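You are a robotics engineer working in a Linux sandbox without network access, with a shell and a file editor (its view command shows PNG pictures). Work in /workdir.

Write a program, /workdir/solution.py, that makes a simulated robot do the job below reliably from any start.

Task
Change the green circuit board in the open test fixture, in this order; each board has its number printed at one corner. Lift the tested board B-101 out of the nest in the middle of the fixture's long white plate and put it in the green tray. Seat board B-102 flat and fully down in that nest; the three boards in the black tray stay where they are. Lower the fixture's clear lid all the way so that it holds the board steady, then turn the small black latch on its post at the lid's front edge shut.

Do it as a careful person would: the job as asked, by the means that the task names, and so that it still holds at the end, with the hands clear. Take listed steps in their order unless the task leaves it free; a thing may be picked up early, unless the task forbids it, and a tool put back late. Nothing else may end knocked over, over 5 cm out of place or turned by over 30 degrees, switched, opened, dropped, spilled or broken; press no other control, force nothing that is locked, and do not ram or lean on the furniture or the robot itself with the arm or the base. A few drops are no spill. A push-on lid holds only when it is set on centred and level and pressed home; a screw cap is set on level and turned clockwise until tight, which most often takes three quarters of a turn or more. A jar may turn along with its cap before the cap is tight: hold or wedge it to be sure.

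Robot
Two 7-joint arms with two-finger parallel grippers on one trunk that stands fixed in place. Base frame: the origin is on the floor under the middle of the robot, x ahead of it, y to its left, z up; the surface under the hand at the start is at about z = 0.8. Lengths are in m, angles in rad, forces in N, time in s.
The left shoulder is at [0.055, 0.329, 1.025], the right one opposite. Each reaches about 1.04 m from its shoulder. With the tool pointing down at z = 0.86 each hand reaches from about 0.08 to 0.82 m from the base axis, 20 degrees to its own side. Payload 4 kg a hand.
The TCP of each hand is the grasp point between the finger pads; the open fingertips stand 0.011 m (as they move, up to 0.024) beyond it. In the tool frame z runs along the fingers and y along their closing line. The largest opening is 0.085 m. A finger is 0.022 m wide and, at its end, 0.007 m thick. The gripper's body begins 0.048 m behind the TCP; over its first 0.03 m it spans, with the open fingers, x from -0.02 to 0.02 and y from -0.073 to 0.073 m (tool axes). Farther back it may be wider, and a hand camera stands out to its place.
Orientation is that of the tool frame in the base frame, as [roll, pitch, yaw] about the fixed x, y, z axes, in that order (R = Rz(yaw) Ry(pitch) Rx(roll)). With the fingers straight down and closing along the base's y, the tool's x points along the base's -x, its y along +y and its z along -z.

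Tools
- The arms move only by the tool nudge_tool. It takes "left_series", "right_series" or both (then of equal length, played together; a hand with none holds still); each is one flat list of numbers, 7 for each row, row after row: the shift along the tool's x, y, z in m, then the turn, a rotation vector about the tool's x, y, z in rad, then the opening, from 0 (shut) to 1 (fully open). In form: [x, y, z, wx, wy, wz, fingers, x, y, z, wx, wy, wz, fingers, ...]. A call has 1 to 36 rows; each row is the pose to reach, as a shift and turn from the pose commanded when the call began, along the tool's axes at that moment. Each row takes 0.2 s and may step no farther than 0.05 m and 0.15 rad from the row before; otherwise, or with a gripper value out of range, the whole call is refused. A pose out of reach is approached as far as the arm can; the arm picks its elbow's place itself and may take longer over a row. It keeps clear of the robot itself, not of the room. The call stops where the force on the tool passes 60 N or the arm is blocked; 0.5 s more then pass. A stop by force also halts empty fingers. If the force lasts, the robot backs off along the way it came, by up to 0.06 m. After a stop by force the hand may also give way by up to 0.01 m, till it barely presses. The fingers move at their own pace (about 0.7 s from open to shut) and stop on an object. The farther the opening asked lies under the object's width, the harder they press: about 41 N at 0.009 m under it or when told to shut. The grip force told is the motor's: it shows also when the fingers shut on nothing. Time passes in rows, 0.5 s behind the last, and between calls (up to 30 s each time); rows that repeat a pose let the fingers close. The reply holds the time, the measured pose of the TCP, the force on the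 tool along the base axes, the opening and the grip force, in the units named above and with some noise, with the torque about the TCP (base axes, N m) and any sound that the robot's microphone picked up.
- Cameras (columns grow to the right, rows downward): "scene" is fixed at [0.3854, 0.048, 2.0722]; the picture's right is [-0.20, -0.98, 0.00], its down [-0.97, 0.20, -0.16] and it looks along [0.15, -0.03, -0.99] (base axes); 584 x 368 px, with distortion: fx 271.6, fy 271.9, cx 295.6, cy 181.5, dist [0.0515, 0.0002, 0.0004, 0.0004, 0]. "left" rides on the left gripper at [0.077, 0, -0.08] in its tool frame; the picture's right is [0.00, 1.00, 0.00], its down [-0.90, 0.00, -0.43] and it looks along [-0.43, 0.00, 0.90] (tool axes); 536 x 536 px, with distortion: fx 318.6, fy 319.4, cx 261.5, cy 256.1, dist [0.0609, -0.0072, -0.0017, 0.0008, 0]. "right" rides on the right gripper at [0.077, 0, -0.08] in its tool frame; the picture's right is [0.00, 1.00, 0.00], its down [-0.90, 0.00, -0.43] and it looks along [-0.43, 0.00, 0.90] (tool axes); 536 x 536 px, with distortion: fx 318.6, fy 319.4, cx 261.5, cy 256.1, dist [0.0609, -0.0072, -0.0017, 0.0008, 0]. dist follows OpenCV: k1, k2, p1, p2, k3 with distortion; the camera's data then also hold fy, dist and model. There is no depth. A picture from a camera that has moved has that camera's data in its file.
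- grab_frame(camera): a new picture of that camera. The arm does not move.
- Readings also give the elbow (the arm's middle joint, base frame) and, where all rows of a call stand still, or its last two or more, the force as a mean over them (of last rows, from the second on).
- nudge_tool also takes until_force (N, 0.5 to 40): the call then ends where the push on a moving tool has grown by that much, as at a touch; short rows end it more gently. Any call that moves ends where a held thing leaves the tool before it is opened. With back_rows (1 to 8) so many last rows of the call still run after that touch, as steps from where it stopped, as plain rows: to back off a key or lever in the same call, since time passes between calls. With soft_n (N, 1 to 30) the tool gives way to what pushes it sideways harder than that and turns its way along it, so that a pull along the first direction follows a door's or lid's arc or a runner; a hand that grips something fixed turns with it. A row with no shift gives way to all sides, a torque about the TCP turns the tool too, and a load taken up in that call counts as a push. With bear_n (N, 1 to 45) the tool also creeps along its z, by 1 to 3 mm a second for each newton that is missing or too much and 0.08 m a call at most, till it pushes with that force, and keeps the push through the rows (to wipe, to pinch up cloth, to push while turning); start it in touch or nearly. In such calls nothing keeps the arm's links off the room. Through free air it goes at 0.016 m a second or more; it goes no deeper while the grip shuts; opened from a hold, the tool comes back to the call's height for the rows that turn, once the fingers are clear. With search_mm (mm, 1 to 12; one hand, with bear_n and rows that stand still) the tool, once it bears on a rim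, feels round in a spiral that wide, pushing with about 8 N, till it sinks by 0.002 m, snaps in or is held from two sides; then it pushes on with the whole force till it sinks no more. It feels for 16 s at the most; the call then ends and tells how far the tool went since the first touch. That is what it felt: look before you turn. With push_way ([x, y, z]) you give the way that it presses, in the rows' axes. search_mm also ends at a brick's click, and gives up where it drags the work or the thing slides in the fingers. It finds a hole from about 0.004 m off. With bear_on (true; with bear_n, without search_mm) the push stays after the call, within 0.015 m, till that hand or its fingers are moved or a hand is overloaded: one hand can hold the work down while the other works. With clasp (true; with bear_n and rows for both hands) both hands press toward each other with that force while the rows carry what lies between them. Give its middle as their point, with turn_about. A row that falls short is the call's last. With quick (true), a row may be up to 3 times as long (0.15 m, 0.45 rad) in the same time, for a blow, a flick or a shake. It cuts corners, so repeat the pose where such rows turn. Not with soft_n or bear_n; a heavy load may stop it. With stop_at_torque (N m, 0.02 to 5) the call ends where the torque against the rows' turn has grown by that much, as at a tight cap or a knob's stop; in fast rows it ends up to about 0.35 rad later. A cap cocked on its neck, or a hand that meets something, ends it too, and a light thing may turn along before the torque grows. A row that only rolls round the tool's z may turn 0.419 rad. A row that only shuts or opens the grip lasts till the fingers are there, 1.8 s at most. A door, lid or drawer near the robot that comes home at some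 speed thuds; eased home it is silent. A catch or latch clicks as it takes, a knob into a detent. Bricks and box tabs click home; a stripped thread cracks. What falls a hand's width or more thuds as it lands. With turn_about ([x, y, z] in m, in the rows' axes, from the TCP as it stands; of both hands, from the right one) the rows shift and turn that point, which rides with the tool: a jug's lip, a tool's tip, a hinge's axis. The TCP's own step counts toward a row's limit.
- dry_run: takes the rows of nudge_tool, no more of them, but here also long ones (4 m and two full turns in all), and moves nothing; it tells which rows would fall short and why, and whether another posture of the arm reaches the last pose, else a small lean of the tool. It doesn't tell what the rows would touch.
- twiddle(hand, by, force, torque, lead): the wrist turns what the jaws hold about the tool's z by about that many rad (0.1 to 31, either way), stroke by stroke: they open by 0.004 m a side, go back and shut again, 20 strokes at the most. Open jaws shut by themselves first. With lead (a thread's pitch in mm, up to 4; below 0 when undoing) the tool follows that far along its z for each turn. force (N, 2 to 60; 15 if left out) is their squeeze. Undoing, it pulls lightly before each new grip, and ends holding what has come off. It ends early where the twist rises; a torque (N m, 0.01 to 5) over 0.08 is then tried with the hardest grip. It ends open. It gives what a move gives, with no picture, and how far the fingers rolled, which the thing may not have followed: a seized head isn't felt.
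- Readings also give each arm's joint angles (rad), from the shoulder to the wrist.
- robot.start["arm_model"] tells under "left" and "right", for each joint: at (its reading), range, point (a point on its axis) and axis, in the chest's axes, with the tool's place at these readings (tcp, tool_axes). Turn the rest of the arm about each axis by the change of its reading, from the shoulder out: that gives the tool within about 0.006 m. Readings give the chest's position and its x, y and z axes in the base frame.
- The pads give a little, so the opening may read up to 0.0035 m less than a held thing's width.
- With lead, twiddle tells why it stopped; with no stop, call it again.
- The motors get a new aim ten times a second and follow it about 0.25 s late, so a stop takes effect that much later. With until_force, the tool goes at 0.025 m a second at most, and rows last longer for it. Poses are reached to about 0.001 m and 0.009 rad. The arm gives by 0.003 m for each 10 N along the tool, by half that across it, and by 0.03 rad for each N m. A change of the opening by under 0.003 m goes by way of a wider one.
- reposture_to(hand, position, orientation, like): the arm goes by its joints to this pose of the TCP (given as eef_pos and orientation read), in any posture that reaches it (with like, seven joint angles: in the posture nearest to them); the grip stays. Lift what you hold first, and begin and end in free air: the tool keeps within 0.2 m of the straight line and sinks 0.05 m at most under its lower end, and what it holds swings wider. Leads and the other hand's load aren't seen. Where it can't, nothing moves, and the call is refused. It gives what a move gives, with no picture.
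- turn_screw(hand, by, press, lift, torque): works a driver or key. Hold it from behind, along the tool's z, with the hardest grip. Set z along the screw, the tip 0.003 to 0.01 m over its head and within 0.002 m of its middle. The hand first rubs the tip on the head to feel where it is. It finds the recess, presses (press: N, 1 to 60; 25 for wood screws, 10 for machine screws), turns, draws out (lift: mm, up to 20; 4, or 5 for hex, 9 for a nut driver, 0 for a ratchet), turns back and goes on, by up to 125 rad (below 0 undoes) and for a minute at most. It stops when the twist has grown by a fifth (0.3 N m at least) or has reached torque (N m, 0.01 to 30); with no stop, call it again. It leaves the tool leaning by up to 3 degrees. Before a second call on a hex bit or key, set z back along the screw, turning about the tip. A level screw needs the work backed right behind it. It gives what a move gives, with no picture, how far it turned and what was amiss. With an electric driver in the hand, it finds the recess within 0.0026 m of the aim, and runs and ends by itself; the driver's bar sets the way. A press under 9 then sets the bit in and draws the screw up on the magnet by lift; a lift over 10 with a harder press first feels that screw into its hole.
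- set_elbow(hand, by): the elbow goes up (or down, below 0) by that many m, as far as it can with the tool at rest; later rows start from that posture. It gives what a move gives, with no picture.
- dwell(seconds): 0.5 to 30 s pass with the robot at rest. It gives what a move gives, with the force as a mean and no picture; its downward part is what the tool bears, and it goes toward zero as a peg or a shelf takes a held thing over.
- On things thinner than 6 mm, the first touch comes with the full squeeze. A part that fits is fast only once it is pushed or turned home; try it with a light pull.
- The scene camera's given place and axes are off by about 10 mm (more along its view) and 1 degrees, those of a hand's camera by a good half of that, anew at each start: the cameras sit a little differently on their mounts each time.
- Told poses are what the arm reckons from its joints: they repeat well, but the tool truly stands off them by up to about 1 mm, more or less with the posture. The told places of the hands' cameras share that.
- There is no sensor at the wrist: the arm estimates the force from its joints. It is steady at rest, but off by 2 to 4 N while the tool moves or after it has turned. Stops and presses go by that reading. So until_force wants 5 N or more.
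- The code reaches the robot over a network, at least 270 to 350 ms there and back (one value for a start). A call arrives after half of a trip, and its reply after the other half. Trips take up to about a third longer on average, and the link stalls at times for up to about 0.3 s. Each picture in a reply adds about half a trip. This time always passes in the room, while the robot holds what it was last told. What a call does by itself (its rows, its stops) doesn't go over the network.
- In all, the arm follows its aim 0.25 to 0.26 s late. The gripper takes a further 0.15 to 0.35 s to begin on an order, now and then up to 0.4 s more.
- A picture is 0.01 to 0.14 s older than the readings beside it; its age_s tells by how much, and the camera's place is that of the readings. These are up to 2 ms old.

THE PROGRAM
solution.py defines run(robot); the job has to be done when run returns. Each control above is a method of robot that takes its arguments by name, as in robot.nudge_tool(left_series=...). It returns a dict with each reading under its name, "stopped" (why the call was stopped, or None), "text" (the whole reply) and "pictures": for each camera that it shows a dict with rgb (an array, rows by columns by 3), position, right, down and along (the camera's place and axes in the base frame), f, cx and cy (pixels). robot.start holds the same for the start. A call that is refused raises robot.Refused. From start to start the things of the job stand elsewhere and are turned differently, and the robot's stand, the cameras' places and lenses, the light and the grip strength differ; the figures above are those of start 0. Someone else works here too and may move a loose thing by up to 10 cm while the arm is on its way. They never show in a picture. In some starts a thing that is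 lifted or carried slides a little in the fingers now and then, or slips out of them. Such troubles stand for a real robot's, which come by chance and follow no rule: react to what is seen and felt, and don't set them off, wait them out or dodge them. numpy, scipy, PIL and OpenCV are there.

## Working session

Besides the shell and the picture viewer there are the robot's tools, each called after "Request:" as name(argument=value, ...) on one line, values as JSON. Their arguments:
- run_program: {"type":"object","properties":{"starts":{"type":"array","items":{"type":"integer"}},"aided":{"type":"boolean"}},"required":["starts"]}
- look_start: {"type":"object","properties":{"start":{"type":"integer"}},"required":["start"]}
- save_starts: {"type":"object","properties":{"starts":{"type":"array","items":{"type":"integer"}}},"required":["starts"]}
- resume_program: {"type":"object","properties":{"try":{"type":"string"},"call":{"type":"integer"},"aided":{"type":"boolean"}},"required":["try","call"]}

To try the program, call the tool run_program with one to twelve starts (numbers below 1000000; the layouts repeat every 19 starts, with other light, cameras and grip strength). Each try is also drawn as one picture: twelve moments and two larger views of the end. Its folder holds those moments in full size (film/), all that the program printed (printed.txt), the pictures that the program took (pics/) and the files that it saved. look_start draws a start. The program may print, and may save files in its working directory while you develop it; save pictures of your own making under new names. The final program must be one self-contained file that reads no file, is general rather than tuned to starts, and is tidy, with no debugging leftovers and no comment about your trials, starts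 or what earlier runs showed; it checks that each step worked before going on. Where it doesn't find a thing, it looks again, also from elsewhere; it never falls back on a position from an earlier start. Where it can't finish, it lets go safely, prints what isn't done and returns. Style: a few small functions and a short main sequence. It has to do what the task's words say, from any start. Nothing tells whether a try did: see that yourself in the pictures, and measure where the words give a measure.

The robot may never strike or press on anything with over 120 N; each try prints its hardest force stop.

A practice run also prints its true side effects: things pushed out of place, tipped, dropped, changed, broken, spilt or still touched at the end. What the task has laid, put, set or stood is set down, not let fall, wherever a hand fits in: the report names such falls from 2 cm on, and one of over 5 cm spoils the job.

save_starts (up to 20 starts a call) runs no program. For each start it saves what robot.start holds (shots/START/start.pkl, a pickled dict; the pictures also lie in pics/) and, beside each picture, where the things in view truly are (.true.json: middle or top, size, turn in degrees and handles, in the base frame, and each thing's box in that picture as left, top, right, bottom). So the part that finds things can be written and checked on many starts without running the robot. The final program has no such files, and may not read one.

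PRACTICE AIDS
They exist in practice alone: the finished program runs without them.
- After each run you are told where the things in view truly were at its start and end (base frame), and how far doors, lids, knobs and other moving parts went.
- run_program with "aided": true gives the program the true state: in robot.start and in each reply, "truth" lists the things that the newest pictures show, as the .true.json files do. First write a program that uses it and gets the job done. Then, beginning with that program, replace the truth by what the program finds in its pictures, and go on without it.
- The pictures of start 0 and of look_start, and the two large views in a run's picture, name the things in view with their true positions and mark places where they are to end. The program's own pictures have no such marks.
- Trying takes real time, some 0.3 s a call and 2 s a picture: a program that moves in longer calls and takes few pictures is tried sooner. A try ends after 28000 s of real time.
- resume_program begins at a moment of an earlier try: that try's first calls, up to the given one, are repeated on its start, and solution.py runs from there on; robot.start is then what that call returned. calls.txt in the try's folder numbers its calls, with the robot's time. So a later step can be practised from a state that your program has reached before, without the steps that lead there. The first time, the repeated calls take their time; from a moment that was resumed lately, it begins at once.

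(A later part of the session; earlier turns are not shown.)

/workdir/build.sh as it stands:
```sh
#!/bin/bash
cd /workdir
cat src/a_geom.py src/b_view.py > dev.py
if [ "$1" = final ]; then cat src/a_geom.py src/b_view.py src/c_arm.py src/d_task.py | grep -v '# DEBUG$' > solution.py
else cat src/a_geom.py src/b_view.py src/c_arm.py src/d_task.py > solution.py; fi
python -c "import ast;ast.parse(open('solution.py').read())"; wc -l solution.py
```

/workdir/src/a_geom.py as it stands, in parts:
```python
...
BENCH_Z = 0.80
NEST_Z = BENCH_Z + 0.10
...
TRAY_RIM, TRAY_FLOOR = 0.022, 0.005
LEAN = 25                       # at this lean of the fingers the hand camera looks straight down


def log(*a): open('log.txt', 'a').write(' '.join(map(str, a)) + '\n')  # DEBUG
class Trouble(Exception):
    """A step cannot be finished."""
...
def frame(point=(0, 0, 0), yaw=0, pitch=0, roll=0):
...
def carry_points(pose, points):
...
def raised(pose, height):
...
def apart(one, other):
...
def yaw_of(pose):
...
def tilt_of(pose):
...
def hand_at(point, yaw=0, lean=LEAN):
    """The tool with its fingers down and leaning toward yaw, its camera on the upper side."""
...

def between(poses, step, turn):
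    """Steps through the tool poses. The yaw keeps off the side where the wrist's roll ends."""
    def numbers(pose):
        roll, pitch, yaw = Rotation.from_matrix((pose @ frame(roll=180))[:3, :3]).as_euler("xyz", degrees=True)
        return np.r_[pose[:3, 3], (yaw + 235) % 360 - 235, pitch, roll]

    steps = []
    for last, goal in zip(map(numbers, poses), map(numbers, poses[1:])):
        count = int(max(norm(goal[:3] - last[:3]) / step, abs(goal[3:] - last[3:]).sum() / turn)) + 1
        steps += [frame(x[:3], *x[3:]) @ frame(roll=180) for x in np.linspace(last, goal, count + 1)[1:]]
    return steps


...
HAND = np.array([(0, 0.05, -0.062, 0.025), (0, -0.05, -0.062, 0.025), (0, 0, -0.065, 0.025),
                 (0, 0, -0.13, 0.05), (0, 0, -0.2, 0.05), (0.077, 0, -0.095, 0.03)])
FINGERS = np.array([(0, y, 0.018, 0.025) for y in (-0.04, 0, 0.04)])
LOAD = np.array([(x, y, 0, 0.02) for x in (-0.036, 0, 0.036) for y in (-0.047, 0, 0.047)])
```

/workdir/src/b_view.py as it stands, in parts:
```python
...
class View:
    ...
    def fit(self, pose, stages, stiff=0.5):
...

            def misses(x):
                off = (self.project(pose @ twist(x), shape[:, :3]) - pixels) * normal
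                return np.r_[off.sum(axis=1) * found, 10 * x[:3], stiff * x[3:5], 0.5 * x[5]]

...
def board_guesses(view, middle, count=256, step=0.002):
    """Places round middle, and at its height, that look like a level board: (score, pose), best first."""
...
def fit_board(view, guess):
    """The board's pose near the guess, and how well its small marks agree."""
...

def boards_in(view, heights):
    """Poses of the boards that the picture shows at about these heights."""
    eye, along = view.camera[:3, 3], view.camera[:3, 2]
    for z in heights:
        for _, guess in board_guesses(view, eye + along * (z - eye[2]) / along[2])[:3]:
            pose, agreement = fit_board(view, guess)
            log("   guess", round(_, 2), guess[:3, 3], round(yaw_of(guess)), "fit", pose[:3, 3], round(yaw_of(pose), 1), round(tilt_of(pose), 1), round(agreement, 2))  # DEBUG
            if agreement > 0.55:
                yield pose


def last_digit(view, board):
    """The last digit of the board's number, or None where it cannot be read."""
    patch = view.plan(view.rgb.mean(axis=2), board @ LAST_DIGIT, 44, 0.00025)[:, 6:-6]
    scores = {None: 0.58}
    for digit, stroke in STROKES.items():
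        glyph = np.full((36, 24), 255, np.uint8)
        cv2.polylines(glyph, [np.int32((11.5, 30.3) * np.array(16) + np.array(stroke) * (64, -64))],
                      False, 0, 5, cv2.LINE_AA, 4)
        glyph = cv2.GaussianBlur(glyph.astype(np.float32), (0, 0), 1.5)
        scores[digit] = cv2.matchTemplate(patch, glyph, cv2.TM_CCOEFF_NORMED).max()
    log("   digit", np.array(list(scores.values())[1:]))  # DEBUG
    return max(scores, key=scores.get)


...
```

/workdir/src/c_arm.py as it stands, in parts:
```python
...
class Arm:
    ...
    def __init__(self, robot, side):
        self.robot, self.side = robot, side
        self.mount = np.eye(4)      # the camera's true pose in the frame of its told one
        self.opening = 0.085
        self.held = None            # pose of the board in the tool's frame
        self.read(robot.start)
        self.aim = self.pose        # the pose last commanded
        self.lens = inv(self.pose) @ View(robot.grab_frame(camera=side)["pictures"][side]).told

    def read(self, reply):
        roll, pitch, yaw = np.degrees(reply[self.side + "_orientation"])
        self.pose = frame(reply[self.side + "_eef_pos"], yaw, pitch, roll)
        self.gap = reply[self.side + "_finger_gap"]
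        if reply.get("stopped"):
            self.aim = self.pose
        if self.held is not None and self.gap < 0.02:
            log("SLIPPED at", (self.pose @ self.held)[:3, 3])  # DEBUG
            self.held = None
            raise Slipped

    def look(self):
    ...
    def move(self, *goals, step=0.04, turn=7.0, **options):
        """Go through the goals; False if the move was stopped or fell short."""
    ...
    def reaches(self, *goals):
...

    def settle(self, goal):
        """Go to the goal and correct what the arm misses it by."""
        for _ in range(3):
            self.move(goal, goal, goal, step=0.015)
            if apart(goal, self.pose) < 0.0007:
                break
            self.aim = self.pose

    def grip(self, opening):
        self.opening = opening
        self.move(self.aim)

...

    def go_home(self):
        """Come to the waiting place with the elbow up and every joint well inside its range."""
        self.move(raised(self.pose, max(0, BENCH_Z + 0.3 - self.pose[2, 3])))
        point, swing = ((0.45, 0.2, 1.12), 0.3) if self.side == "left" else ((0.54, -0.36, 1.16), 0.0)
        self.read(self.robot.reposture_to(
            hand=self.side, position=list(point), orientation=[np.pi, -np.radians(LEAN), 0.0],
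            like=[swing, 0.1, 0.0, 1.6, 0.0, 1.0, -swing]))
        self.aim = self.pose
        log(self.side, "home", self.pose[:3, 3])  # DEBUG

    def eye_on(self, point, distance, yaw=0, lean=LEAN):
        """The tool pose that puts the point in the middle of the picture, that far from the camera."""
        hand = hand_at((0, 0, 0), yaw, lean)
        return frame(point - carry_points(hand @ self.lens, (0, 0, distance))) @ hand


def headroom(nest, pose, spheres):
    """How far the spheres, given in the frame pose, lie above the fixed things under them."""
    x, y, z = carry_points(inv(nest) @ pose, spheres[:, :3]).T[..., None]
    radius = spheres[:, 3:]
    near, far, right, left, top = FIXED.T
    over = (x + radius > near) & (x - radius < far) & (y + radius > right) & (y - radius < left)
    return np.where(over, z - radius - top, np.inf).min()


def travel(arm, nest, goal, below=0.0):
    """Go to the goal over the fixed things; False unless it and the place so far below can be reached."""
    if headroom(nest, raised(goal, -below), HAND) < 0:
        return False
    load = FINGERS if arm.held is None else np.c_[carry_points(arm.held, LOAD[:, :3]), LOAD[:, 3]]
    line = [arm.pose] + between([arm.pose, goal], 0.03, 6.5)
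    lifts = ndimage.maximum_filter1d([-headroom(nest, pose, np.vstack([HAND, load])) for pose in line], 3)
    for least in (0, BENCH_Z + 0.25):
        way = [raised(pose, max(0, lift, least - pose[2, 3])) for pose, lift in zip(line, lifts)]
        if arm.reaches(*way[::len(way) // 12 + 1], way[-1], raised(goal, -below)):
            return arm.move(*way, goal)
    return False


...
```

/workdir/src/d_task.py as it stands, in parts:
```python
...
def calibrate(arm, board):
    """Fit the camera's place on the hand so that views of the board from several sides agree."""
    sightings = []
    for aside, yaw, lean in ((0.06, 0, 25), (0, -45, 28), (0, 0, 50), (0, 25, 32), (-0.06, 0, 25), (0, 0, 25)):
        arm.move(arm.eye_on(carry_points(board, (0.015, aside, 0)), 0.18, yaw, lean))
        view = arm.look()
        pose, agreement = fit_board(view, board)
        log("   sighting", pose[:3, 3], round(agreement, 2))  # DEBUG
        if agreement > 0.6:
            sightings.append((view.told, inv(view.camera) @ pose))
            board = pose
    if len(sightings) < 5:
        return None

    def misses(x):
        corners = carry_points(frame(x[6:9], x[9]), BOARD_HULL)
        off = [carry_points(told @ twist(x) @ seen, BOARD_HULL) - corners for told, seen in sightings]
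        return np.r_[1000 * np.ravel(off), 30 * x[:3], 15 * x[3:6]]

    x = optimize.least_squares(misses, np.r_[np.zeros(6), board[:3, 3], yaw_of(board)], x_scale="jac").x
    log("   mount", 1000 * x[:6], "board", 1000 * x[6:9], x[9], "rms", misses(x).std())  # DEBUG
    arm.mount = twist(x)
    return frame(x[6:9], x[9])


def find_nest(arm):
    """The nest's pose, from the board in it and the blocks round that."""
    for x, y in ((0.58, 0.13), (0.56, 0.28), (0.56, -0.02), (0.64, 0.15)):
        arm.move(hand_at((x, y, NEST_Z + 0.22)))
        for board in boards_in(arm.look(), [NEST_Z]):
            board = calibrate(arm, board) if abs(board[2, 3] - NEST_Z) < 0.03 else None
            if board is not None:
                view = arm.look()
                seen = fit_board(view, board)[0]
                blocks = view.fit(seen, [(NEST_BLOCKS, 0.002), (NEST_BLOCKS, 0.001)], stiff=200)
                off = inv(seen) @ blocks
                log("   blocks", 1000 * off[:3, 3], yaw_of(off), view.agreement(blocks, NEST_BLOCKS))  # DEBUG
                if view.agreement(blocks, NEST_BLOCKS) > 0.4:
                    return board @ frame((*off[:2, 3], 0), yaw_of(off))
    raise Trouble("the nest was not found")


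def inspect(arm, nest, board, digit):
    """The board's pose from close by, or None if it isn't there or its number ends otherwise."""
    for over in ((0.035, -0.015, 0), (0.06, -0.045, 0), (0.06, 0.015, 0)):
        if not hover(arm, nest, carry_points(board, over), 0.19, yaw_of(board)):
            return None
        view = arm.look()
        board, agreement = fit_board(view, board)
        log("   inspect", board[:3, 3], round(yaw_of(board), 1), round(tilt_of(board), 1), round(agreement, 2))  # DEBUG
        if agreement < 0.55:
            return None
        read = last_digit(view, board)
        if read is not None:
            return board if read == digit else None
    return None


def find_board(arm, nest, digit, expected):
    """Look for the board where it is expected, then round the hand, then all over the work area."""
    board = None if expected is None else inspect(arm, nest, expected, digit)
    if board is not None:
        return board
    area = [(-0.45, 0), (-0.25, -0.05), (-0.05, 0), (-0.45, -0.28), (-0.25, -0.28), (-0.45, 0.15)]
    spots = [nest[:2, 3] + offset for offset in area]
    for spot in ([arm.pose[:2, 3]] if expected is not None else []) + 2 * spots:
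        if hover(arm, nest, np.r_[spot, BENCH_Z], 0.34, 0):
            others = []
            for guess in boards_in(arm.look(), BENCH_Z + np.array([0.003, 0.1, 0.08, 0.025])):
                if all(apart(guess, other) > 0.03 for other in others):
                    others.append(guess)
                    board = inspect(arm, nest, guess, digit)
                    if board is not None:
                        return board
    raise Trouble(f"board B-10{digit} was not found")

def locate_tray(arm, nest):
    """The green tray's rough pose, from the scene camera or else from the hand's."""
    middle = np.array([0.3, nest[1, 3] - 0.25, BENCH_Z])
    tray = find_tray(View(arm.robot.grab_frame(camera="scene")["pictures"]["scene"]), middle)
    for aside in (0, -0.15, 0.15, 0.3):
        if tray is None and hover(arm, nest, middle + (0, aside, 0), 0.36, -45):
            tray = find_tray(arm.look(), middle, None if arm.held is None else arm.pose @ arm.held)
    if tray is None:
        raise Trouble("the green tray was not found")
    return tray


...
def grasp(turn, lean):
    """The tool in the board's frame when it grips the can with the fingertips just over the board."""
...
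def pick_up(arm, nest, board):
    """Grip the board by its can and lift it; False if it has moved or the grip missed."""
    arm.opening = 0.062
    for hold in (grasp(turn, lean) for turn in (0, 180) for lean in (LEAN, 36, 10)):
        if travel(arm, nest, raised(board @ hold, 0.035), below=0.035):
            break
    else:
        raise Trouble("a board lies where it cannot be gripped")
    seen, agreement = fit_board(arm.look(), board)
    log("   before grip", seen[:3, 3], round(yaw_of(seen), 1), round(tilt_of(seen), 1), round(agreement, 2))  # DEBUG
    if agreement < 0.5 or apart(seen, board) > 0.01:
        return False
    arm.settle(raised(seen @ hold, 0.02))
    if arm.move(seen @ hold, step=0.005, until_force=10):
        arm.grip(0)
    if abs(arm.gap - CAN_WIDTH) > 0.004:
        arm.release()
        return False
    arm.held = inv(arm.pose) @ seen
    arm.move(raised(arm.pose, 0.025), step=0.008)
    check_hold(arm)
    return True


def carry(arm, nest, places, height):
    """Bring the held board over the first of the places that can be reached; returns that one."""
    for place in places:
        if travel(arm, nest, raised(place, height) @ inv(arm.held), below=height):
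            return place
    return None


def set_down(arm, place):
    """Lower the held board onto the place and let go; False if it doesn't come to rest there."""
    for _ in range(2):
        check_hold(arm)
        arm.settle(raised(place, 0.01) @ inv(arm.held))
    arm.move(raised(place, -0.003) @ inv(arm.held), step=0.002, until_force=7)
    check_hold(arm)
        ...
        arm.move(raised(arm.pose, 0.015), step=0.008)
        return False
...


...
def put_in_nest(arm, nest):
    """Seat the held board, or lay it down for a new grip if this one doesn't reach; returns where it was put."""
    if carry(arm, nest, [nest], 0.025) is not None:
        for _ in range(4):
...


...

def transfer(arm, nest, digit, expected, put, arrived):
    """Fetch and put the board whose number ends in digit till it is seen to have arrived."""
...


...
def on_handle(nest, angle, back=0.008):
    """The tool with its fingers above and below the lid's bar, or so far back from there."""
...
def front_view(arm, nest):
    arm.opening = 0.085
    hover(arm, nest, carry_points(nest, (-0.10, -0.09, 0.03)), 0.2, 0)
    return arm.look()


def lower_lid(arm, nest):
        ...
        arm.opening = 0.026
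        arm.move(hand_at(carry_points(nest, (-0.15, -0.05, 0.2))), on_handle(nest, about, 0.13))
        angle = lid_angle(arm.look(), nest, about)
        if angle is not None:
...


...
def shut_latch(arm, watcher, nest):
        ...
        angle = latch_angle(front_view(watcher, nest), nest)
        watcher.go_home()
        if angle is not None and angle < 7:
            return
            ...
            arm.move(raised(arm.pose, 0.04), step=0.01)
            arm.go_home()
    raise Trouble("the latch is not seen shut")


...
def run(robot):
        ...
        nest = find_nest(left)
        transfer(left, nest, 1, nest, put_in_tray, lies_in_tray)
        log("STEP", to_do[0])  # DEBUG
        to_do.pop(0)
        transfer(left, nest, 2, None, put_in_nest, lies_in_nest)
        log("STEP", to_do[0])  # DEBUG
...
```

```bash
cd /workdir; sed -n '/STEP put/,$p' runs/009_start6/log.txt | cut -c1-230
```

```text
STEP put B-101 in the green tray
l 91.2 17 [0.2585 0.2274 1.0353] miss [-1.9  0.9 -1.4] yaw 0 F [-0.4, -0.2, 2.1] 0.0852 [ 1.6 -0.5  0.3  2.3  0.6  1.2 -1.5]
   guess 0.7 [0.3209 0.1954 0.803 ] -25 fit [0.3216 0.1952 0.7994] -25.6 0.8 0.96
   dry [0.316  0.1819 0.8852] -26 left hand would fall short: row 6, 7, 8, 9 (row 6: joint 4 at its end (1 is at the shoulder); short by 0.019 m and 0.052 rad; no clear posture reaches the last pose from here; it does with the too
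   dry [0.316  0.1819 0.8852] -26 left hand would fall short: row 9 (row 9: joint 4 at its end (1 is at the shoulder); short by 0.031 m and 0.0 rad; no clear posture reaches the last pose from here; it does with the tool turned by
   dry [0.2995 0.1898 0.8753] -26 left hand would fall short: row 4, 5, 6, 7, 8, 9, 10 (row 4: joint 4 at its end (1 is at the shoulder); short by 0.012 m and 0.035 rad; no clear posture reaches the last pose from here; it does wi
   dry [0.2995 0.1898 0.8753] -26 left hand would fall short: row 10 (row 10: joint 4 at its end (1 is at the shoulder); short by 0.138 m and 0.0 rad; no clear posture reaches the last pose from here; it does with the tool turned 
l 99.5 24 [0.3435 0.173  0.9271] miss [-1.4  0.4 -1.6] yaw -148 F [0.3, 1.4, -1.8] 0.0852 [ 2.6 -1.4  1.1  1.9  0.9  1.7  1. ]
l 102.3 10 [0.3773 0.1512 0.8852] miss [-1.4  0.3 -0.7] yaw 154 F [0.9, 1.7, -3.0] 0.0852 [ 2.9 -1.2  1.6  1.6  0.9  1.8  2.1]
   inspect [0.3202 0.1937 0.8005] -25.7 0.7 0.96
   digit [0.3688 0.7143 0.5394]
   off nest [-438.2201  -12.8468  -98.0363 -397.541   -22.1106  -99.0268 -404.6353  -53.2736  -99.3577 -445.3143  -44.0098  -98.3672]
   dry [0.3245 0.2031 0.83  ] -25 left hand would fall short: row 9, 10, 11, 12 (row 9: joint 4 at its end (1 is at the shoulder); short by 0.006 m and 0.192 rad; no clear posture reaches the last pose from here; it does with the 
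   dry [0.3245 0.2031 0.83  ] -25 left hand would fall short: row 12 (row 12: joint 4 at its end (1 is at the shoulder); short by 0.096 m and 0.0 rad; no clear posture reaches the last pose from here; it does with the tool turned 
   dry [0.3212 0.2047 0.8297] -25 left hand would fall short: row 9, 10, 11, 12, 13 (row 9: joint 4 at its end (1 is at the shoulder); short by 0.006 m and 0.209 rad; no clear posture reaches the last pose from here; it does with 
   dry [0.3212 0.2047 0.8297] -25 left hand would fall short: row 11, 12, 13 (row 11: joint 6, 7 at its end (1 is at the shoulder); short by 0.002 m and 1.798 rad; no clear posture reaches the last pose from here; it does with the
l 110.5 24 [0.3414 0.188  0.8693] miss [-1.5  0.5 -0.7] yaw -72 F [-0.2, 0.6, 0.7] 0.0619 [ 2.4 -0.6  1.8  2.4  0.7  0.6  0.2]
l 113.2 9 [0.3294 0.2007 0.864 ] miss [-1.6 -0.3 -1.1] yaw -26 F [-0.9, -1.2, 2.0] 0.0619 [ 2.7 -0.3  2.2  2.4  0.6  0.4 -0.5]
   before grip [0.3191 0.194  0.8001] -25.7 0.2 0.89
l 115.6 4 [0.3281 0.2008 0.8486] miss [-1.3 -0.  -1.2] yaw -26 F [0.5, -2.1, 2.4] 0.0619 [ 2.9 -0.3  2.4  2.5  0.7  0.3 -0.7]
l 117.0 3 [0.3281 0.2008 0.8486] miss [-0.2 -0.2 -0.2] yaw -26 F [0.5, -1.1, 2.0] 0.0619 [ 2.8 -0.3  2.3  2.5  0.7  0.4 -0.6]
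l 118.9 5 [0.3281 0.2008 0.8286] miss [-0.6  0.3  0.1] yaw -26 F [-0.6, -1.5, -2.0] 0.0619 [ 2.9 -0.4  2.4  2.5  0.9  0.3 -0.9]
l 120.9 1 [0.3281 0.2008 0.8286] miss [-0.5  0.3  0.5] yaw -26 F [-0.1, -0.9, -1.4] 0.046 [ 2.9 -0.4  2.4  2.5  0.9  0.3 -0.9]
l 122.5 4 [0.3276 0.2011 0.8541] miss [-0.4 -0.2  0.1] yaw -26 F [0.3, -0.2, -3.3] 0.046 [ 2.7 -0.3  2.2  2.4  0.7  0.4 -0.7]
   held moved [-0.6269 -0.77   -0.02  ] -0.0 0.2 0.88 at [0.3183 0.1939 0.825 ] -25.7 0.3
l 127.8 17 [0.747  0.2374 0.9533] miss [ 0.2 -0.1 -0.1] yaw 0 F [-1.0, 0.8, -1.7] 0.046 [ 3.  -1.   2.4  0.8  0.7  1.4 -0.4]
   held moved [-0.0363  0.0073 -0.0665] -0.1 0.1 0.84 at [0.7421 0.2275 0.9242] -0.2 0.2
l 129.9 3 [0.747  0.2373 0.9384] miss [-0.1 -0.4 -0.5] yaw 0 F [0.1, 0.9, -0.9] 0.046 [ 3.  -1.   2.4  0.8  0.7  1.3 -0.4]
   held moved [-0.0169 -0.008   0.0441] -0.0 0.1 0.87 at [0.7419 0.2269 0.9085] -0.2 0.3
l 132.0 3 [0.7469 0.2374 0.9383] miss [-0.  -0.6 -0.4] yaw 0 F [-0.2, 0.8, -0.9] 0.046 [ 3.  -1.   2.4  0.8  0.7  1.3 -0.4]
l 133.5 3 [0.7469 0.2374 0.9383] miss [0.1 0.4 0.6] yaw 0 F [-0.2, 0.8, -1.8] 0.046 [ 3.  -1.   2.4  0.8  0.7  1.3 -0.4]
l 135.0 3 [0.7469 0.2374 0.9383] miss [-0.1  0.  -0.4] yaw 0 F [0.3, -0.6, -1.1] 0.046 [ 3.  -1.   2.4  0.9  0.7  1.3 -0.4]
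l 137.3 7 [0.7469 0.2374 0.9253] miss [ 0.3 -0.4  8.2] yaw 0 F [-0.9, -0.9, 0.5] 0.046 [ 3.  -1.   2.3  0.9  0.7  1.3 -0.4] stopped in row 7 (left hand): the force on the tool changed by as much as was asked; the commanded pose no
   held moved [ 0.0397 -0.0033 -0.0095] 0.1 0.1 0.86 at [0.7426 0.2269 0.9047] 0.3 0.8
l 139.2 2 [0.7475 0.2378 0.9488] miss [-0.4 -0.1 -0.3] yaw 0 F [-0.1, 0.1, -0.8] 0.046 [ 3.  -1.   2.3  0.8  0.7  1.4 -0.4]
   held moved [-0.0367 -0.0057 -0.0499] -0.0 0.1 0.83 at [0.7425 0.2278 0.9193] 0.4 0.6
l 141.3 3 [0.747  0.2374 0.9384] miss [-0.2 -0.1 -0.4] yaw 0 F [-0.6, -0.5, -1.5] 0.046 [ 3.  -1.   2.3  0.8  0.7  1.4 -0.4]
   held moved [-0.0136 -0.0138  0.0262] -0.1 0.0 0.84 at [0.7413 0.2279 0.9087] -0.2 0.9
l 143.5 3 [0.747  0.2374 0.9383] miss [-0.2 -0.1 -0.4] yaw 0 F [0.1, -0.3, -1.7] 0.046 [ 3.  -1.   2.3  0.8  0.7  1.4 -0.4]
l 145.8 7 [0.747  0.2374 0.9253] miss [ 0.2 -0.2  3.9] yaw 0 F [0.1, -0.1, 6.0] 0.046 [ 3.  -1.   2.3  0.8  0.7  1.3 -0.4]
   held moved [0.1096 0.0109 0.1112] -0.0 0.1 0.87 at [0.7421 0.2272 0.9003] -0.2 0.3
l 148.3 1 [0.747  0.2374 0.9253] miss [-0.   0.2  3.9] yaw 0 F [-0.2, -0.1, 1.1] 0.0619 [ 3.  -1.   2.3  0.9  0.7  1.3 -0.4]
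l 149.9 3 [0.747  0.2376 0.9692] miss [ 0.1 -1.  -0.6] yaw 0 F [-0.3, 0.0, 0.5] 0.0619 [ 3.  -1.   2.3  0.7  0.7  1.4 -0.4]
l 152.1 5 [0.7423 0.2122 0.9845] miss [ 0.1 -0.4 -0.6] yaw 0 F [0.4, 1.7, 0.0] 0.0852 [ 2.9 -0.8  2.4  1.2  0.8  1.  -0.6]
   inspect [0.7426 0.2277 0.8997] -0.2 0.4 0.96
   digit [0.4224 0.7649 0.5615]
   off nest [0.8455 1.1868 0.2493 1.1422 1.1863 0.3259 1.1404 0.9587 0.7824 0.8437 0.9592 0.7057]
STEP seat B-102 in the nest
l 158.5 24 [0.6885 0.1715 1.2315] miss [ 1.8 -1.7 -0.4] yaw 66 F [-0.7, 4.6, -0.7] 0.026 [ 2.8 -0.3  2.4  1.2  0.3  0.9 -1.5]
l 161.0 7 [0.7241 0.1696 1.2802] miss [ 3.1 -2.4 -0.1] yaw 90 F [-0.4, 5.1, -1.5] 0.026 [ 2.9 -0.3  2.3  1.3  1.   0.7 -2.5]
   lid [(72.0, 0.74), (72.5, 0.78), (72.25, 0.86)]
l 163.3 3 [0.8067 0.1696 1.2461] miss [ 2.3 -2.3 -0.8] yaw 90 F [0.8, 4.7, 0.4] 0.026 [ 3.  -0.6  2.3  1.1  1.2  0.8 -2.5]
l 165.9 2 [0.8438 0.1696 1.2264] miss [ 2.1 -2.  -1.8] yaw 90 F [-1.3, 0.2, -0.6] 0.026 [ 3.  -0.7  2.3  1.1  1.2  0.8 -2.5]
l 167.6 1 [0.8438 0.1696 1.2264] miss [ 1.5 -1.8 -1.1] yaw 90 F [-1.3, -0.8, 0.9] 0.0096 [ 3.  -0.7  2.3  1.1  1.2  0.8 -2.5]
l 175.2 23 [0.6137 0.1697 0.957 ] miss [ 6.   0.2 28.7] yaw 90 F [-3.9, -5.4, -9.0] 0.0096 [ 2.8 -1.6  1.2  2.3  2.5  2.  -3.1] hardest press of base, trunk or arm so far: 65 N stops so far: 1 stopped in row 23 (left hand): the ar
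l 178.0 24 [0.613  0.1697 0.9394] miss [ 6.5  0.2 46.2] yaw 90 F [-3.0, -5.4, -4.3] 0.0096 [ 2.8 -1.6  1.3  2.3  2.6  2.  -3.1] hardest press of base, trunk or arm so far: 71 N stops so far: 2 stopped in row 10 (left hand): the ar
l 179.9 1 [0.6195 0.1699 0.9856] miss [1.1 1.  1.8] yaw 90 F [-0.2, -2.0, -9.2] 0.0276 [ 2.8 -1.6  1.3  2.3  2.6  2.  -3.1] hardest press of base, trunk or arm so far: 71 N stops so far: 2
l 180.9 5 [0.5704 0.1706 1.1099] miss [  49.8    0.5 -122.9] yaw 90 F [0.6, -2.5, -6.8] 0.0271 [ 2.8 -1.6  1.2  2.3  2.5  2.  -3.1] hardest press of base, trunk or arm so far: 71 N stops so far: 2
l 188.1 24 [0.6097 0.1433 1.0178] miss [-0.4 -0.1 -1.1] yaw 16 F [-1.5, -3.3, 1.0] 0.0852 [ 2.8 -1.2  1.2  1.6  1.5  1.7 -1.5] heard: thud hardest press of base, trunk or arm so far: 71 N stops so far: 2
l 190.2 6 [0.6074 0.1372 1.0245] miss [ 0.  -0.7 -1.3] yaw 0 F [0.3, -2.7, 3.1] 0.0852 [ 2.8 -1.1  1.3  1.5  1.5  1.7 -1.3] hardest press of base, trunk or arm so far: 71 N stops so far: 2
   lid [(-0.5, 0.79), (0.25, 0.82), (0.5, 0.83)]
STEP lower the lid
l 192.8 3 [0.6074 0.1372 1.0245] miss [ 0.  -0.3 -0.9] yaw 0 F [-0.2, -3.1, 3.0] 0.0852 [ 2.8 -1.1  1.3  1.5  1.5  1.7 -1.3] hardest press of base, trunk or arm so far: 71 N stops so far: 2
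   latch [(92, 0.57), (88, 0.57), (90, 0.58)] 0.01 -0.08 0.58
l 194.8 2 [0.6076 0.1379 1.1   ] miss [-1.  -0.1 -0.6] yaw 0 F [-0.3, -1.4, 1.8] 0.0852 [ 2.8 -0.9  1.3  1.4  1.4  1.7 -1.1] hardest press of base, trunk or arm so far: 71 N stops so far: 2
left home [0.4504 0.1999 1.1198]
r 206.6 16 [0.6266 0.066  0.9777] miss [ 0.2 -0.5  0. ] yaw 90 F [-1.9, 1.8, -3.7] 0.0156 [ 0.3  0.9 -0.4  0.9 -0.   1.2  1.1] hardest press of base, trunk or arm so far: 71 N stops so far: 2
r 208.1 3 [0.6266 0.066  0.9777] miss [ 0.2 -0.4  0.1] yaw 90 F [-1.9, 1.1, -3.6] 0.0156 [ 0.3  0.9 -0.4  0.9 -0.   1.2  1.1] hardest press of base, trunk or arm so far: 71 N stops so far: 2
r 210.4 7 [0.6266 0.066  0.9577] miss [ 0.2 -0.4 -0.6] yaw 90 F [-1.3, 0.5, 0.7] 0.0156 [ 0.3  0.9 -0.4  0.9 -0.   1.2  1.1] hardest press of base, trunk or arm so far: 71 N stops so far: 2
r 211.9 1 [0.6266 0.066  0.9577] miss [ 0.9 -0.4 -0.4] yaw 90 F [1.2, 0.2, 0.2] 0.0056 [ 0.3  0.9 -0.4  0.9 -0.   1.2  1.1] hardest press of base, trunk or arm so far: 71 N stops so far: 2
r 217.3 23 [0.608  0.0853 0.9577] miss [ 0.3 -0.3 -0.1] yaw -2 F [1.7, 2.5, -3.0] 0.006 [ 1.   0.8  0.4  1.1  0.1  1.  -0.8] heard: click hardest press of base, trunk or arm so far: 71 N stops so far: 2
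r 218.8 1 [0.608  0.0853 0.9577] miss [ 0.3 -0.4  0. ] yaw -2 F [1.5, -0.8, -3.9] 0.0161 [ 1.   0.8  0.4  1.1  0.1  1.  -0.8] hardest press of base, trunk or arm so far: 71 N stops so far: 2
r 220.7 5 [0.6083 0.0849 0.9977] miss [ 0.2 -0.8 -0.2] yaw -2 F [0.3, -1.0, -2.6] 0.0161 [ 1.   0.7  0.4  1.   0.1  1.1 -0.8] hardest press of base, trunk or arm so far: 71 N stops so far: 2
r 222.2 3 [0.6085 0.0841 1.1   ] miss [-0.2 -0.2 -0.3] yaw -2 F [-0.2, 0.4, -2.2] 0.0161 [ 0.9  0.7  0.4  0.7  0.   1.4 -0.7] hardest press of base, trunk or arm so far: 71 N stops so far: 2
right home [ 0.5396 -0.3605  1.1595]
l 228.9 9 [0.6074 0.1372 1.0245] miss [ 0.  -0.   0.2] yaw 0 F [-1.0, -2.9, 2.3] 0.0852 [ 0.3  0.4 -0.2  1.5  0.3  0.9 -0.6] hardest press of base, trunk or arm so far: 71 N stops so far: 2
   latch [(4, 0.83), (-2, 0.83), (2, 0.84)] 0.82 0.05 0.1
l 231.5 2 [0.6077 0.1379 1.1   ] miss [-0.8 -0.7 -0.1] yaw 0 F [-1.9, -2.6, 3.2] 0.0852 [ 0.3  0.4 -0.2  1.3  0.3  1.1 -0.6] hardest press of base, trunk or arm so far: 71 N stops so far: 2
left home [0.45   0.1999 1.1196]
```

```bash
cd /workdir; python - <<'E'
import pickle,numpy as np
for n in (0,1,5,9):
    s=pickle.load(open(f'shots/{n}/start.pkl','rb')); m=s['arm_model']['left']
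    P=np.array(m['point']); print(s['chest position'],s['chest axes'],P[1],np.linalg.norm(P[3]-P[1]),np.linalg.norm(P[5]-P[3]),np.linalg.norm(np.array(m['tcp'])-P[5]))
E
python - <<'E'
def sub(f,a,b):
    s=open(f).read(); assert a in s,(f,a); open(f,'w').write(s.replace(a,b))
def cut(f,a,b,new):
    s=open(f).read(); i=s.index(a); j=s.index(b,i) if b else len(s); open(f,'w').write(s[:i]+new+s[j:])
A,B,C,D=['/workdir/src/'+n for n in('a_geom.py','b_view.py','c_arm.py','d_task.py')]
cut(A,"def between(","\n\n# ----",'''def wrapped(angle):
    return (angle + 180) % 360 - 180


def between(poses, step, turn):
    """Steps through the tool poses, none longer than step or turning more than turn."""
    def numbers(pose):
        angles = Rotation.from_matrix((pose @ frame(roll=180))[:3, :3]).as_euler("xyz", degrees=True)
        return np.r_[pose[:3, 3], angles[::-1]]

    steps = []
    for last, goal in zip(map(numbers, poses), map(numbers, poses[1:])):
        goal[3] = last[3] + wrapped(goal[3] - last[3])
        count = int(max(norm(goal[:3] - last[:3]) / step, abs(goal[3:] - last[3:]).sum() / turn)) + 1
        steps += [frame(x[:3], *x[3:]) @ frame(roll=180) for x in np.linspace(last, goal, count + 1)[1:]]
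    return steps
''')
sub(A,"looks straight down\n","""looks straight down
UPPER_ARM, FOREARM, WRIST_TO_TCP = 0.42, 0.314, 0.31
TURNING_PLACE = (0.44, -0.02)   # far enough from the left shoulder to turn the hand any way
""")
cut(B,"def boards_in(","\n\ndef last_digit",'''def boards_in(view, heights):
    """Poses of the boards that the picture shows at about these heights, from its middle outward."""
    eye, along = view.camera[:3, 3], view.camera[:3, 2]
    for z in heights:
        middle = eye + along * (z - eye[2]) / along[2]
        fits = [fit_board(view, guess) for _, guess in board_guesses(view, middle)[:3]]
        log("   guesses", round(z, 3), [(pose[:3, 3], round(yaw_of(pose), 1), round(tilt_of(pose), 1), round(agreement, 2)) for pose, agreement in fits])  # DEBUG
        yield from sorted((pose for pose, agreement in fits if agreement > 0.55),
                          key=lambda pose: norm(pose[:3, 3] - middle))


def board_near(view, guess):
    """The pose of the board at the guess, else of one elsewhere in the picture, else None."""
    pose, agreement = fit_board(view, guess)
    log("   near", pose[:3, 3], round(yaw_of(pose), 1), round(tilt_of(pose), 1), round(agreement, 2))  # DEBUG
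    return pose if agreement > 0.55 else next(boards_in(view, guess[2, 3] + np.array([0, 0.012, -0.012])), None)
''')
sub(C,'''        self.read(robot.start)
''','''        self.shoulder = (np.array(robot.start["arm_model"][side]["point"][1]) @ robot.start["chest axes"]
                         + robot.start["chest position"])
        self.read(robot.start)
''')
sub(C,'''        if reply.get("stopped"):''','''        self.joints = np.degrees(reply[self.side + "_joint angles"])
        if reply.get("stopped"):''')
cut(C,"    def settle(","    def grip(",'''    def settle(self, goal):
        """Go to the goal and correct what the arm misses it by."""
        for _ in range(3):
            self.move(goal, goal, goal, step=0.015)
            miss = apart(goal, self.pose)
            if miss < 0.0007:
                break
            self.aim = frame((goal - self.pose)[:3, 3] * 0.0004 / miss) @ self.pose

''')
cut(C,"    def go_home(","    def eye_on(",'''    def go_home(self):
        """Come to the waiting place with the elbow up and every joint well inside its range."""
        self.move(raised(self.pose, max(0, BENCH_Z + 0.3 - self.pose[2, 3])))
        point, swing = ((0.56, 0.12, 1.12), 0.5) if self.side == "left" else ((0.57, -0.36, 1.15), 0.0)
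        self.read(self.robot.reposture_to(
            hand=self.side, position=list(point), orientation=[np.pi, -np.radians(LEAN), 0.0],
            like=[swing, 0.3, 0.0, 1.4, 0.0, 1.1, -swing]))
        self.aim = self.pose
        log(self.side, "home", self.pose[:3, 3], np.radians(self.joints))  # DEBUG

    def to_wrist(self, pose):
        return carry_points(pose, (0, 0, -WRIST_TO_TCP)) - self.shoulder

    def cramped(self, pose):
        """Whether the wrist would be so near the shoulder that the arm folds up or tips backward."""
        line = self.to_wrist(pose)
        length = norm(line)
        elbow = np.arccos(min(1, (UPPER_ARM ** 2 + length ** 2 - FOREARM ** 2) / (2 * UPPER_ARM * length)))
        return length < 0.265 or np.degrees(np.arccos(line[2] / length) - elbow) < 8

    def turns_to(self, goal):
        """The two ways to turn the hand to the goal's yaw; first the one that rolls the wrist less far."""
        turn = wrapped(yaw_of(goal) - yaw_of(self.aim))
        swing = np.diff([np.degrees(np.arctan2(*self.to_wrist(pose)[1::-1])) for pose in (self.aim, goal)])[0]
        return sorted((turn, turn - np.copysign(360, turn)), key=lambda way: abs(self.joints[6] + swing - way))

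''')
cut(C,"def travel(",None,'''def route(arm, nest, goal, turn, spheres):
    """Steps to the goal that keep the spheres over the fixed things. Long turns are made in the open."""
    line = [arm.aim, goal]
    if abs(turn) > 50:
        spot = (*TURNING_PLACE, min(arm.aim[2, 3], goal[2, 3]))
        line[1:1] = [hand_at(spot, yaw_of(arm.aim) + part * turn) for part in np.linspace(0, 1, 4)]
    line = [arm.aim] + between(line, 0.03, 6.5)
    lifts = ndimage.maximum_filter1d([max(0, -headroom(nest, pose, spheres)) for pose in line], 3)
    return [raised(pose, lift) for pose, lift in zip(line, lifts)] + [goal]


def travel(arm, nest, goals, below=0.0):
    """Go to the first goal that can be reached, along with the place so far below; its index, or None."""
    load = FINGERS if arm.held is None else np.c_[carry_points(arm.held, LOAD[:, :3]), LOAD[:, 3]]
    free = [i for i, goal in enumerate(goals)
            if headroom(nest, raised(goal, -below), HAND) > 0 and headroom(nest, goal, load) > -0.02]
    free.sort(key=lambda i: arm.cramped(goals[i]) or arm.cramped(raised(goals[i], -below)))
    twisted = arm.joints[1] < 0 or abs(arm.joints[2]) > 90
    for from_home in ((True,) if twisted and arm.held is None else (False, True)):
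        if from_home and free:
            arm.go_home()
        for i in free:
            for turn in arm.turns_to(goals[i]):
                way = route(arm, nest, goals[i], turn, np.vstack([HAND, load]))
                if arm.reaches(*way[::len(way) // 24 + 1], goals[i], raised(goals[i], -below)):
                    return i if arm.move(*way) else None
    return None


def hover(arm, nest, point, distance, yaw):
    """Bring the camera over the point, with the hand turned to yaw where it can be."""
    goals = [arm.eye_on(point, distance, yaw + turn, lean)
             for turn in (0, 180, 90, -90) for lean in (LEAN, 38, 10, -8 if distance > 0.25 else 48)]
    return travel(arm, nest, goals) is not None
''')
cut(D,"    sightings = []","    def misses",'''    sightings = []
    middle = np.r_[carry_points(board, (0.015, 0, 0))[:2], NEST_Z]
    for aside, yaw, lean in ((0.06, 0, 25), (0, -45, 28), (0, 0, 50), (0, 25, 32), (-0.06, 0, 25), (0, 0, 25)):
        arm.move(arm.eye_on(middle + (0, aside, 0), 0.18, yaw, lean))
        view = arm.look()
        pose = board_near(view, board)
        if pose is not None:
            sightings.append((view.told, inv(view.camera) @ pose))
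    if len(sightings) < 5:
        return None

''')
sub(D,'''((0.58, 0.13), (0.56, 0.28), (0.56, -0.02), (0.64, 0.15))''','''((0.58, 0.13), (0.58, 0.28), (0.56, -0.02), (0.64, 0.15))''')
sub(D,"abs(board[2, 3] - NEST_Z) < 0.03","abs(board[2, 3] - NEST_Z) < 0.04")
sub(D,"boards_in(arm.look(), [NEST_Z])","boards_in(arm.look(), (NEST_Z, NEST_Z - 0.02, NEST_Z + 0.02))")
cut(D,"def inspect(","def locate_tray",'''def inspect(arm, nest, board, digit):
    """The board's pose from close by, or None if it isn't there or its number ends otherwise."""
    for over in ((0.035, -0.015, 0), (0.06, -0.045, 0), (0.06, 0.015, 0)):
        if hover(arm, nest, carry_points(board, over), 0.19, yaw_of(board)):
            view = arm.look()
            board = board_near(view, board)
            if board is None:
                return None
            read = last_digit(view, board)
            if read is not None:
                return board if read == digit else None
    return None


def find_board(arm, nest, digit, near):
    """Look for the board round the point near, then all over the work area."""
    area = [(-0.45, 0), (-0.25, -0.05), (-0.05, 0), (-0.45, -0.28), (-0.25, -0.28), (-0.42, 0.15)]
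    spots = sorted((np.r_[nest[:2, 3] + offset, BENCH_Z + 0.05] for offset in area), key=lambda spot: norm(spot - near))
    for spot in [near] + 2 * spots:
        if hover(arm, nest, spot, 0.3, 0):
            others = []
            heights = sorted(BENCH_Z + np.array([0.003, 0.025, 0.08, 0.1]), key=lambda z: abs(z - near[2]))
            for guess in boards_in(arm.look(), heights):
                if all(apart(guess, other) > 0.03 for other in others):
                    others.append(guess)
                    board = inspect(arm, nest, guess, digit)
                    if board is not None:
                        return board
    raise Trouble(f"board B-10{digit} was not found")


''')
cut(D,"    for hold in (grasp","    seen, agreement",'''    holds = [grasp(turn, lean) for turn in (0, 180) for lean in (LEAN, 36, 15, 46)]
    chosen = travel(arm, nest, [raised(board @ hold, 0.035) for hold in holds], below=0.035)
    if chosen is None:
        raise Trouble("a board lies where it cannot be gripped")
    hold = holds[chosen]
''')
cut(D,"    for place in places:\n        if travel","\n\ndef set_down",'''    chosen = travel(arm, nest, [raised(place, height) @ inv(arm.held) for place in places], below=height)
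    return None if chosen is None else places[chosen]
''')
sub(D,'''    if carry(arm, nest, [nest], 0.025) is not None:''','''    if abs(yaw_of(inv(arm.held))) < 90 and carry(arm, nest, [nest], 0.025) is not None:''')
cut(D,"def transfer(","\n\n# -----",'''def transfer(arm, nest, digit, near, put, arrived):
    """Fetch and put the board whose number ends in digit till it is seen to have arrived."""
    for _ in range(10):
        arm.opening = 0.085
        board = find_board(arm, nest, digit, near)
        if arrived(arm, nest, board):
            return
        try:
            near = (put(arm, nest) if pick_up(arm, nest, board) else board)[:3, 3]
        except Slipped:
            near = arm.pose[:3, 3] - (0, 0, 0.06)
    raise Trouble(f"board B-10{digit} did not get to its place")
''')
sub(D,"transfer(left, nest, 1, nest,","transfer(left, nest, 1, nest[:3, 3],")
sub(D,"transfer(left, nest, 2, None,","transfer(left, nest, 2, carry_points(nest, (-0.45, 0, -0.1)),")
sub(D,'''    hover(arm, nest, carry_points(nest, (-0.10, -0.09, 0.03)), 0.2, 0)
''','''    arm.go_home()
    arm.move(arm.eye_on(carry_points(nest, (-0.10, -0.09, 0.03)), 0.2))
''')
sub(D,'''        arm.move(hand_at(carry_points(nest, (-0.15, -0.05, 0.2))), on_handle(nest, about, 0.13))
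''','''        arm.go_home()
        arm.move(on_handle(nest, about, 0.13))
''')
sub(D,'''        watcher.go_home()
''','''        watcher.move(raised(watcher.pose, 0.1), hand_at(carry_points(nest, (-0.2, 0.2, 0.24))))
''')
E
./build.sh
cat > sum.py <<'E'
import sys,re,glob
for d in sorted(glob.glob(f'/workdir/runs/{sys.argv[1]}_start*'),key=lambda d:int(d.split('start')[-1])):
    L=open(d+'/log.txt').read().split('\n')
    mv=[l for l in L if re.match(r'[lr] \d',l)]
    q=[[float(x) for x in re.findall(r'\[([^\]]*)\]',l)[3].split()] for l in mv[2:] if l[0]=='l']
    press=re.findall(r'hardest press[^:]*: (\d+)','\n'.join(L))
    print(d.split('/')[-1],'t',mv[-1].split()[1],'q1max',max(x[0] for x in q),'q2min',min(x[1] for x in q),'q3',max(abs(x[2]) for x in q),'homes',sum('left home' in l for l in L),'dry',sum('   dry' in l for l in L),'grips',sum('before grip' in l for l in L),'slips',[l[11:] for l in L if 'SLIPPED' in l],'unseen',sum('NOT seen' in l for l in L),'press',press[-1:],'heard',re.findall(r'heard: (\w+)','\n'.join(L)),open(d+'/printed.txt').read().strip()[-110:])
E
```

```text
[0.0, -0.0001, 1.0249] [[1.0, 0.0, 0.0], [0.0, 1.0, 0.0], [0.0, 0.0, 1.0]] [0.0548 0.3285 0.    ] 0.4208067608772464 0.3144666278001531 0.30950027463638863
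[-0.0001, -0.0, 1.0247] [[1.0, 0.0, 0.0], [0.0, 1.0, 0.0], [0.0, 0.0, 1.0]] [0.0549 0.3318 0.    ] 0.4209156091189777 0.31441063913296574 0.30950014539576554
[0.0002, 0.0001, 1.0248] [[1.0, 0.0, 0.0], [0.0, 1.0, 0.0], [0.0, 0.0, 1.0]] [0.0549 0.3283 0.    ] 0.42081979516177703 0.3144468317537959 0.3095000646203487
[-0.0001, 0.0002, 1.0248] [[1.0, 0.0, 0.0], [0.0, 1.0, 0.0], [0.0, 0.0, 1.0]] [0.0652 0.3287 0.    ] 0.4207924547802634 0.3144253647529092 0.30950298867700776
821 solution.py
```

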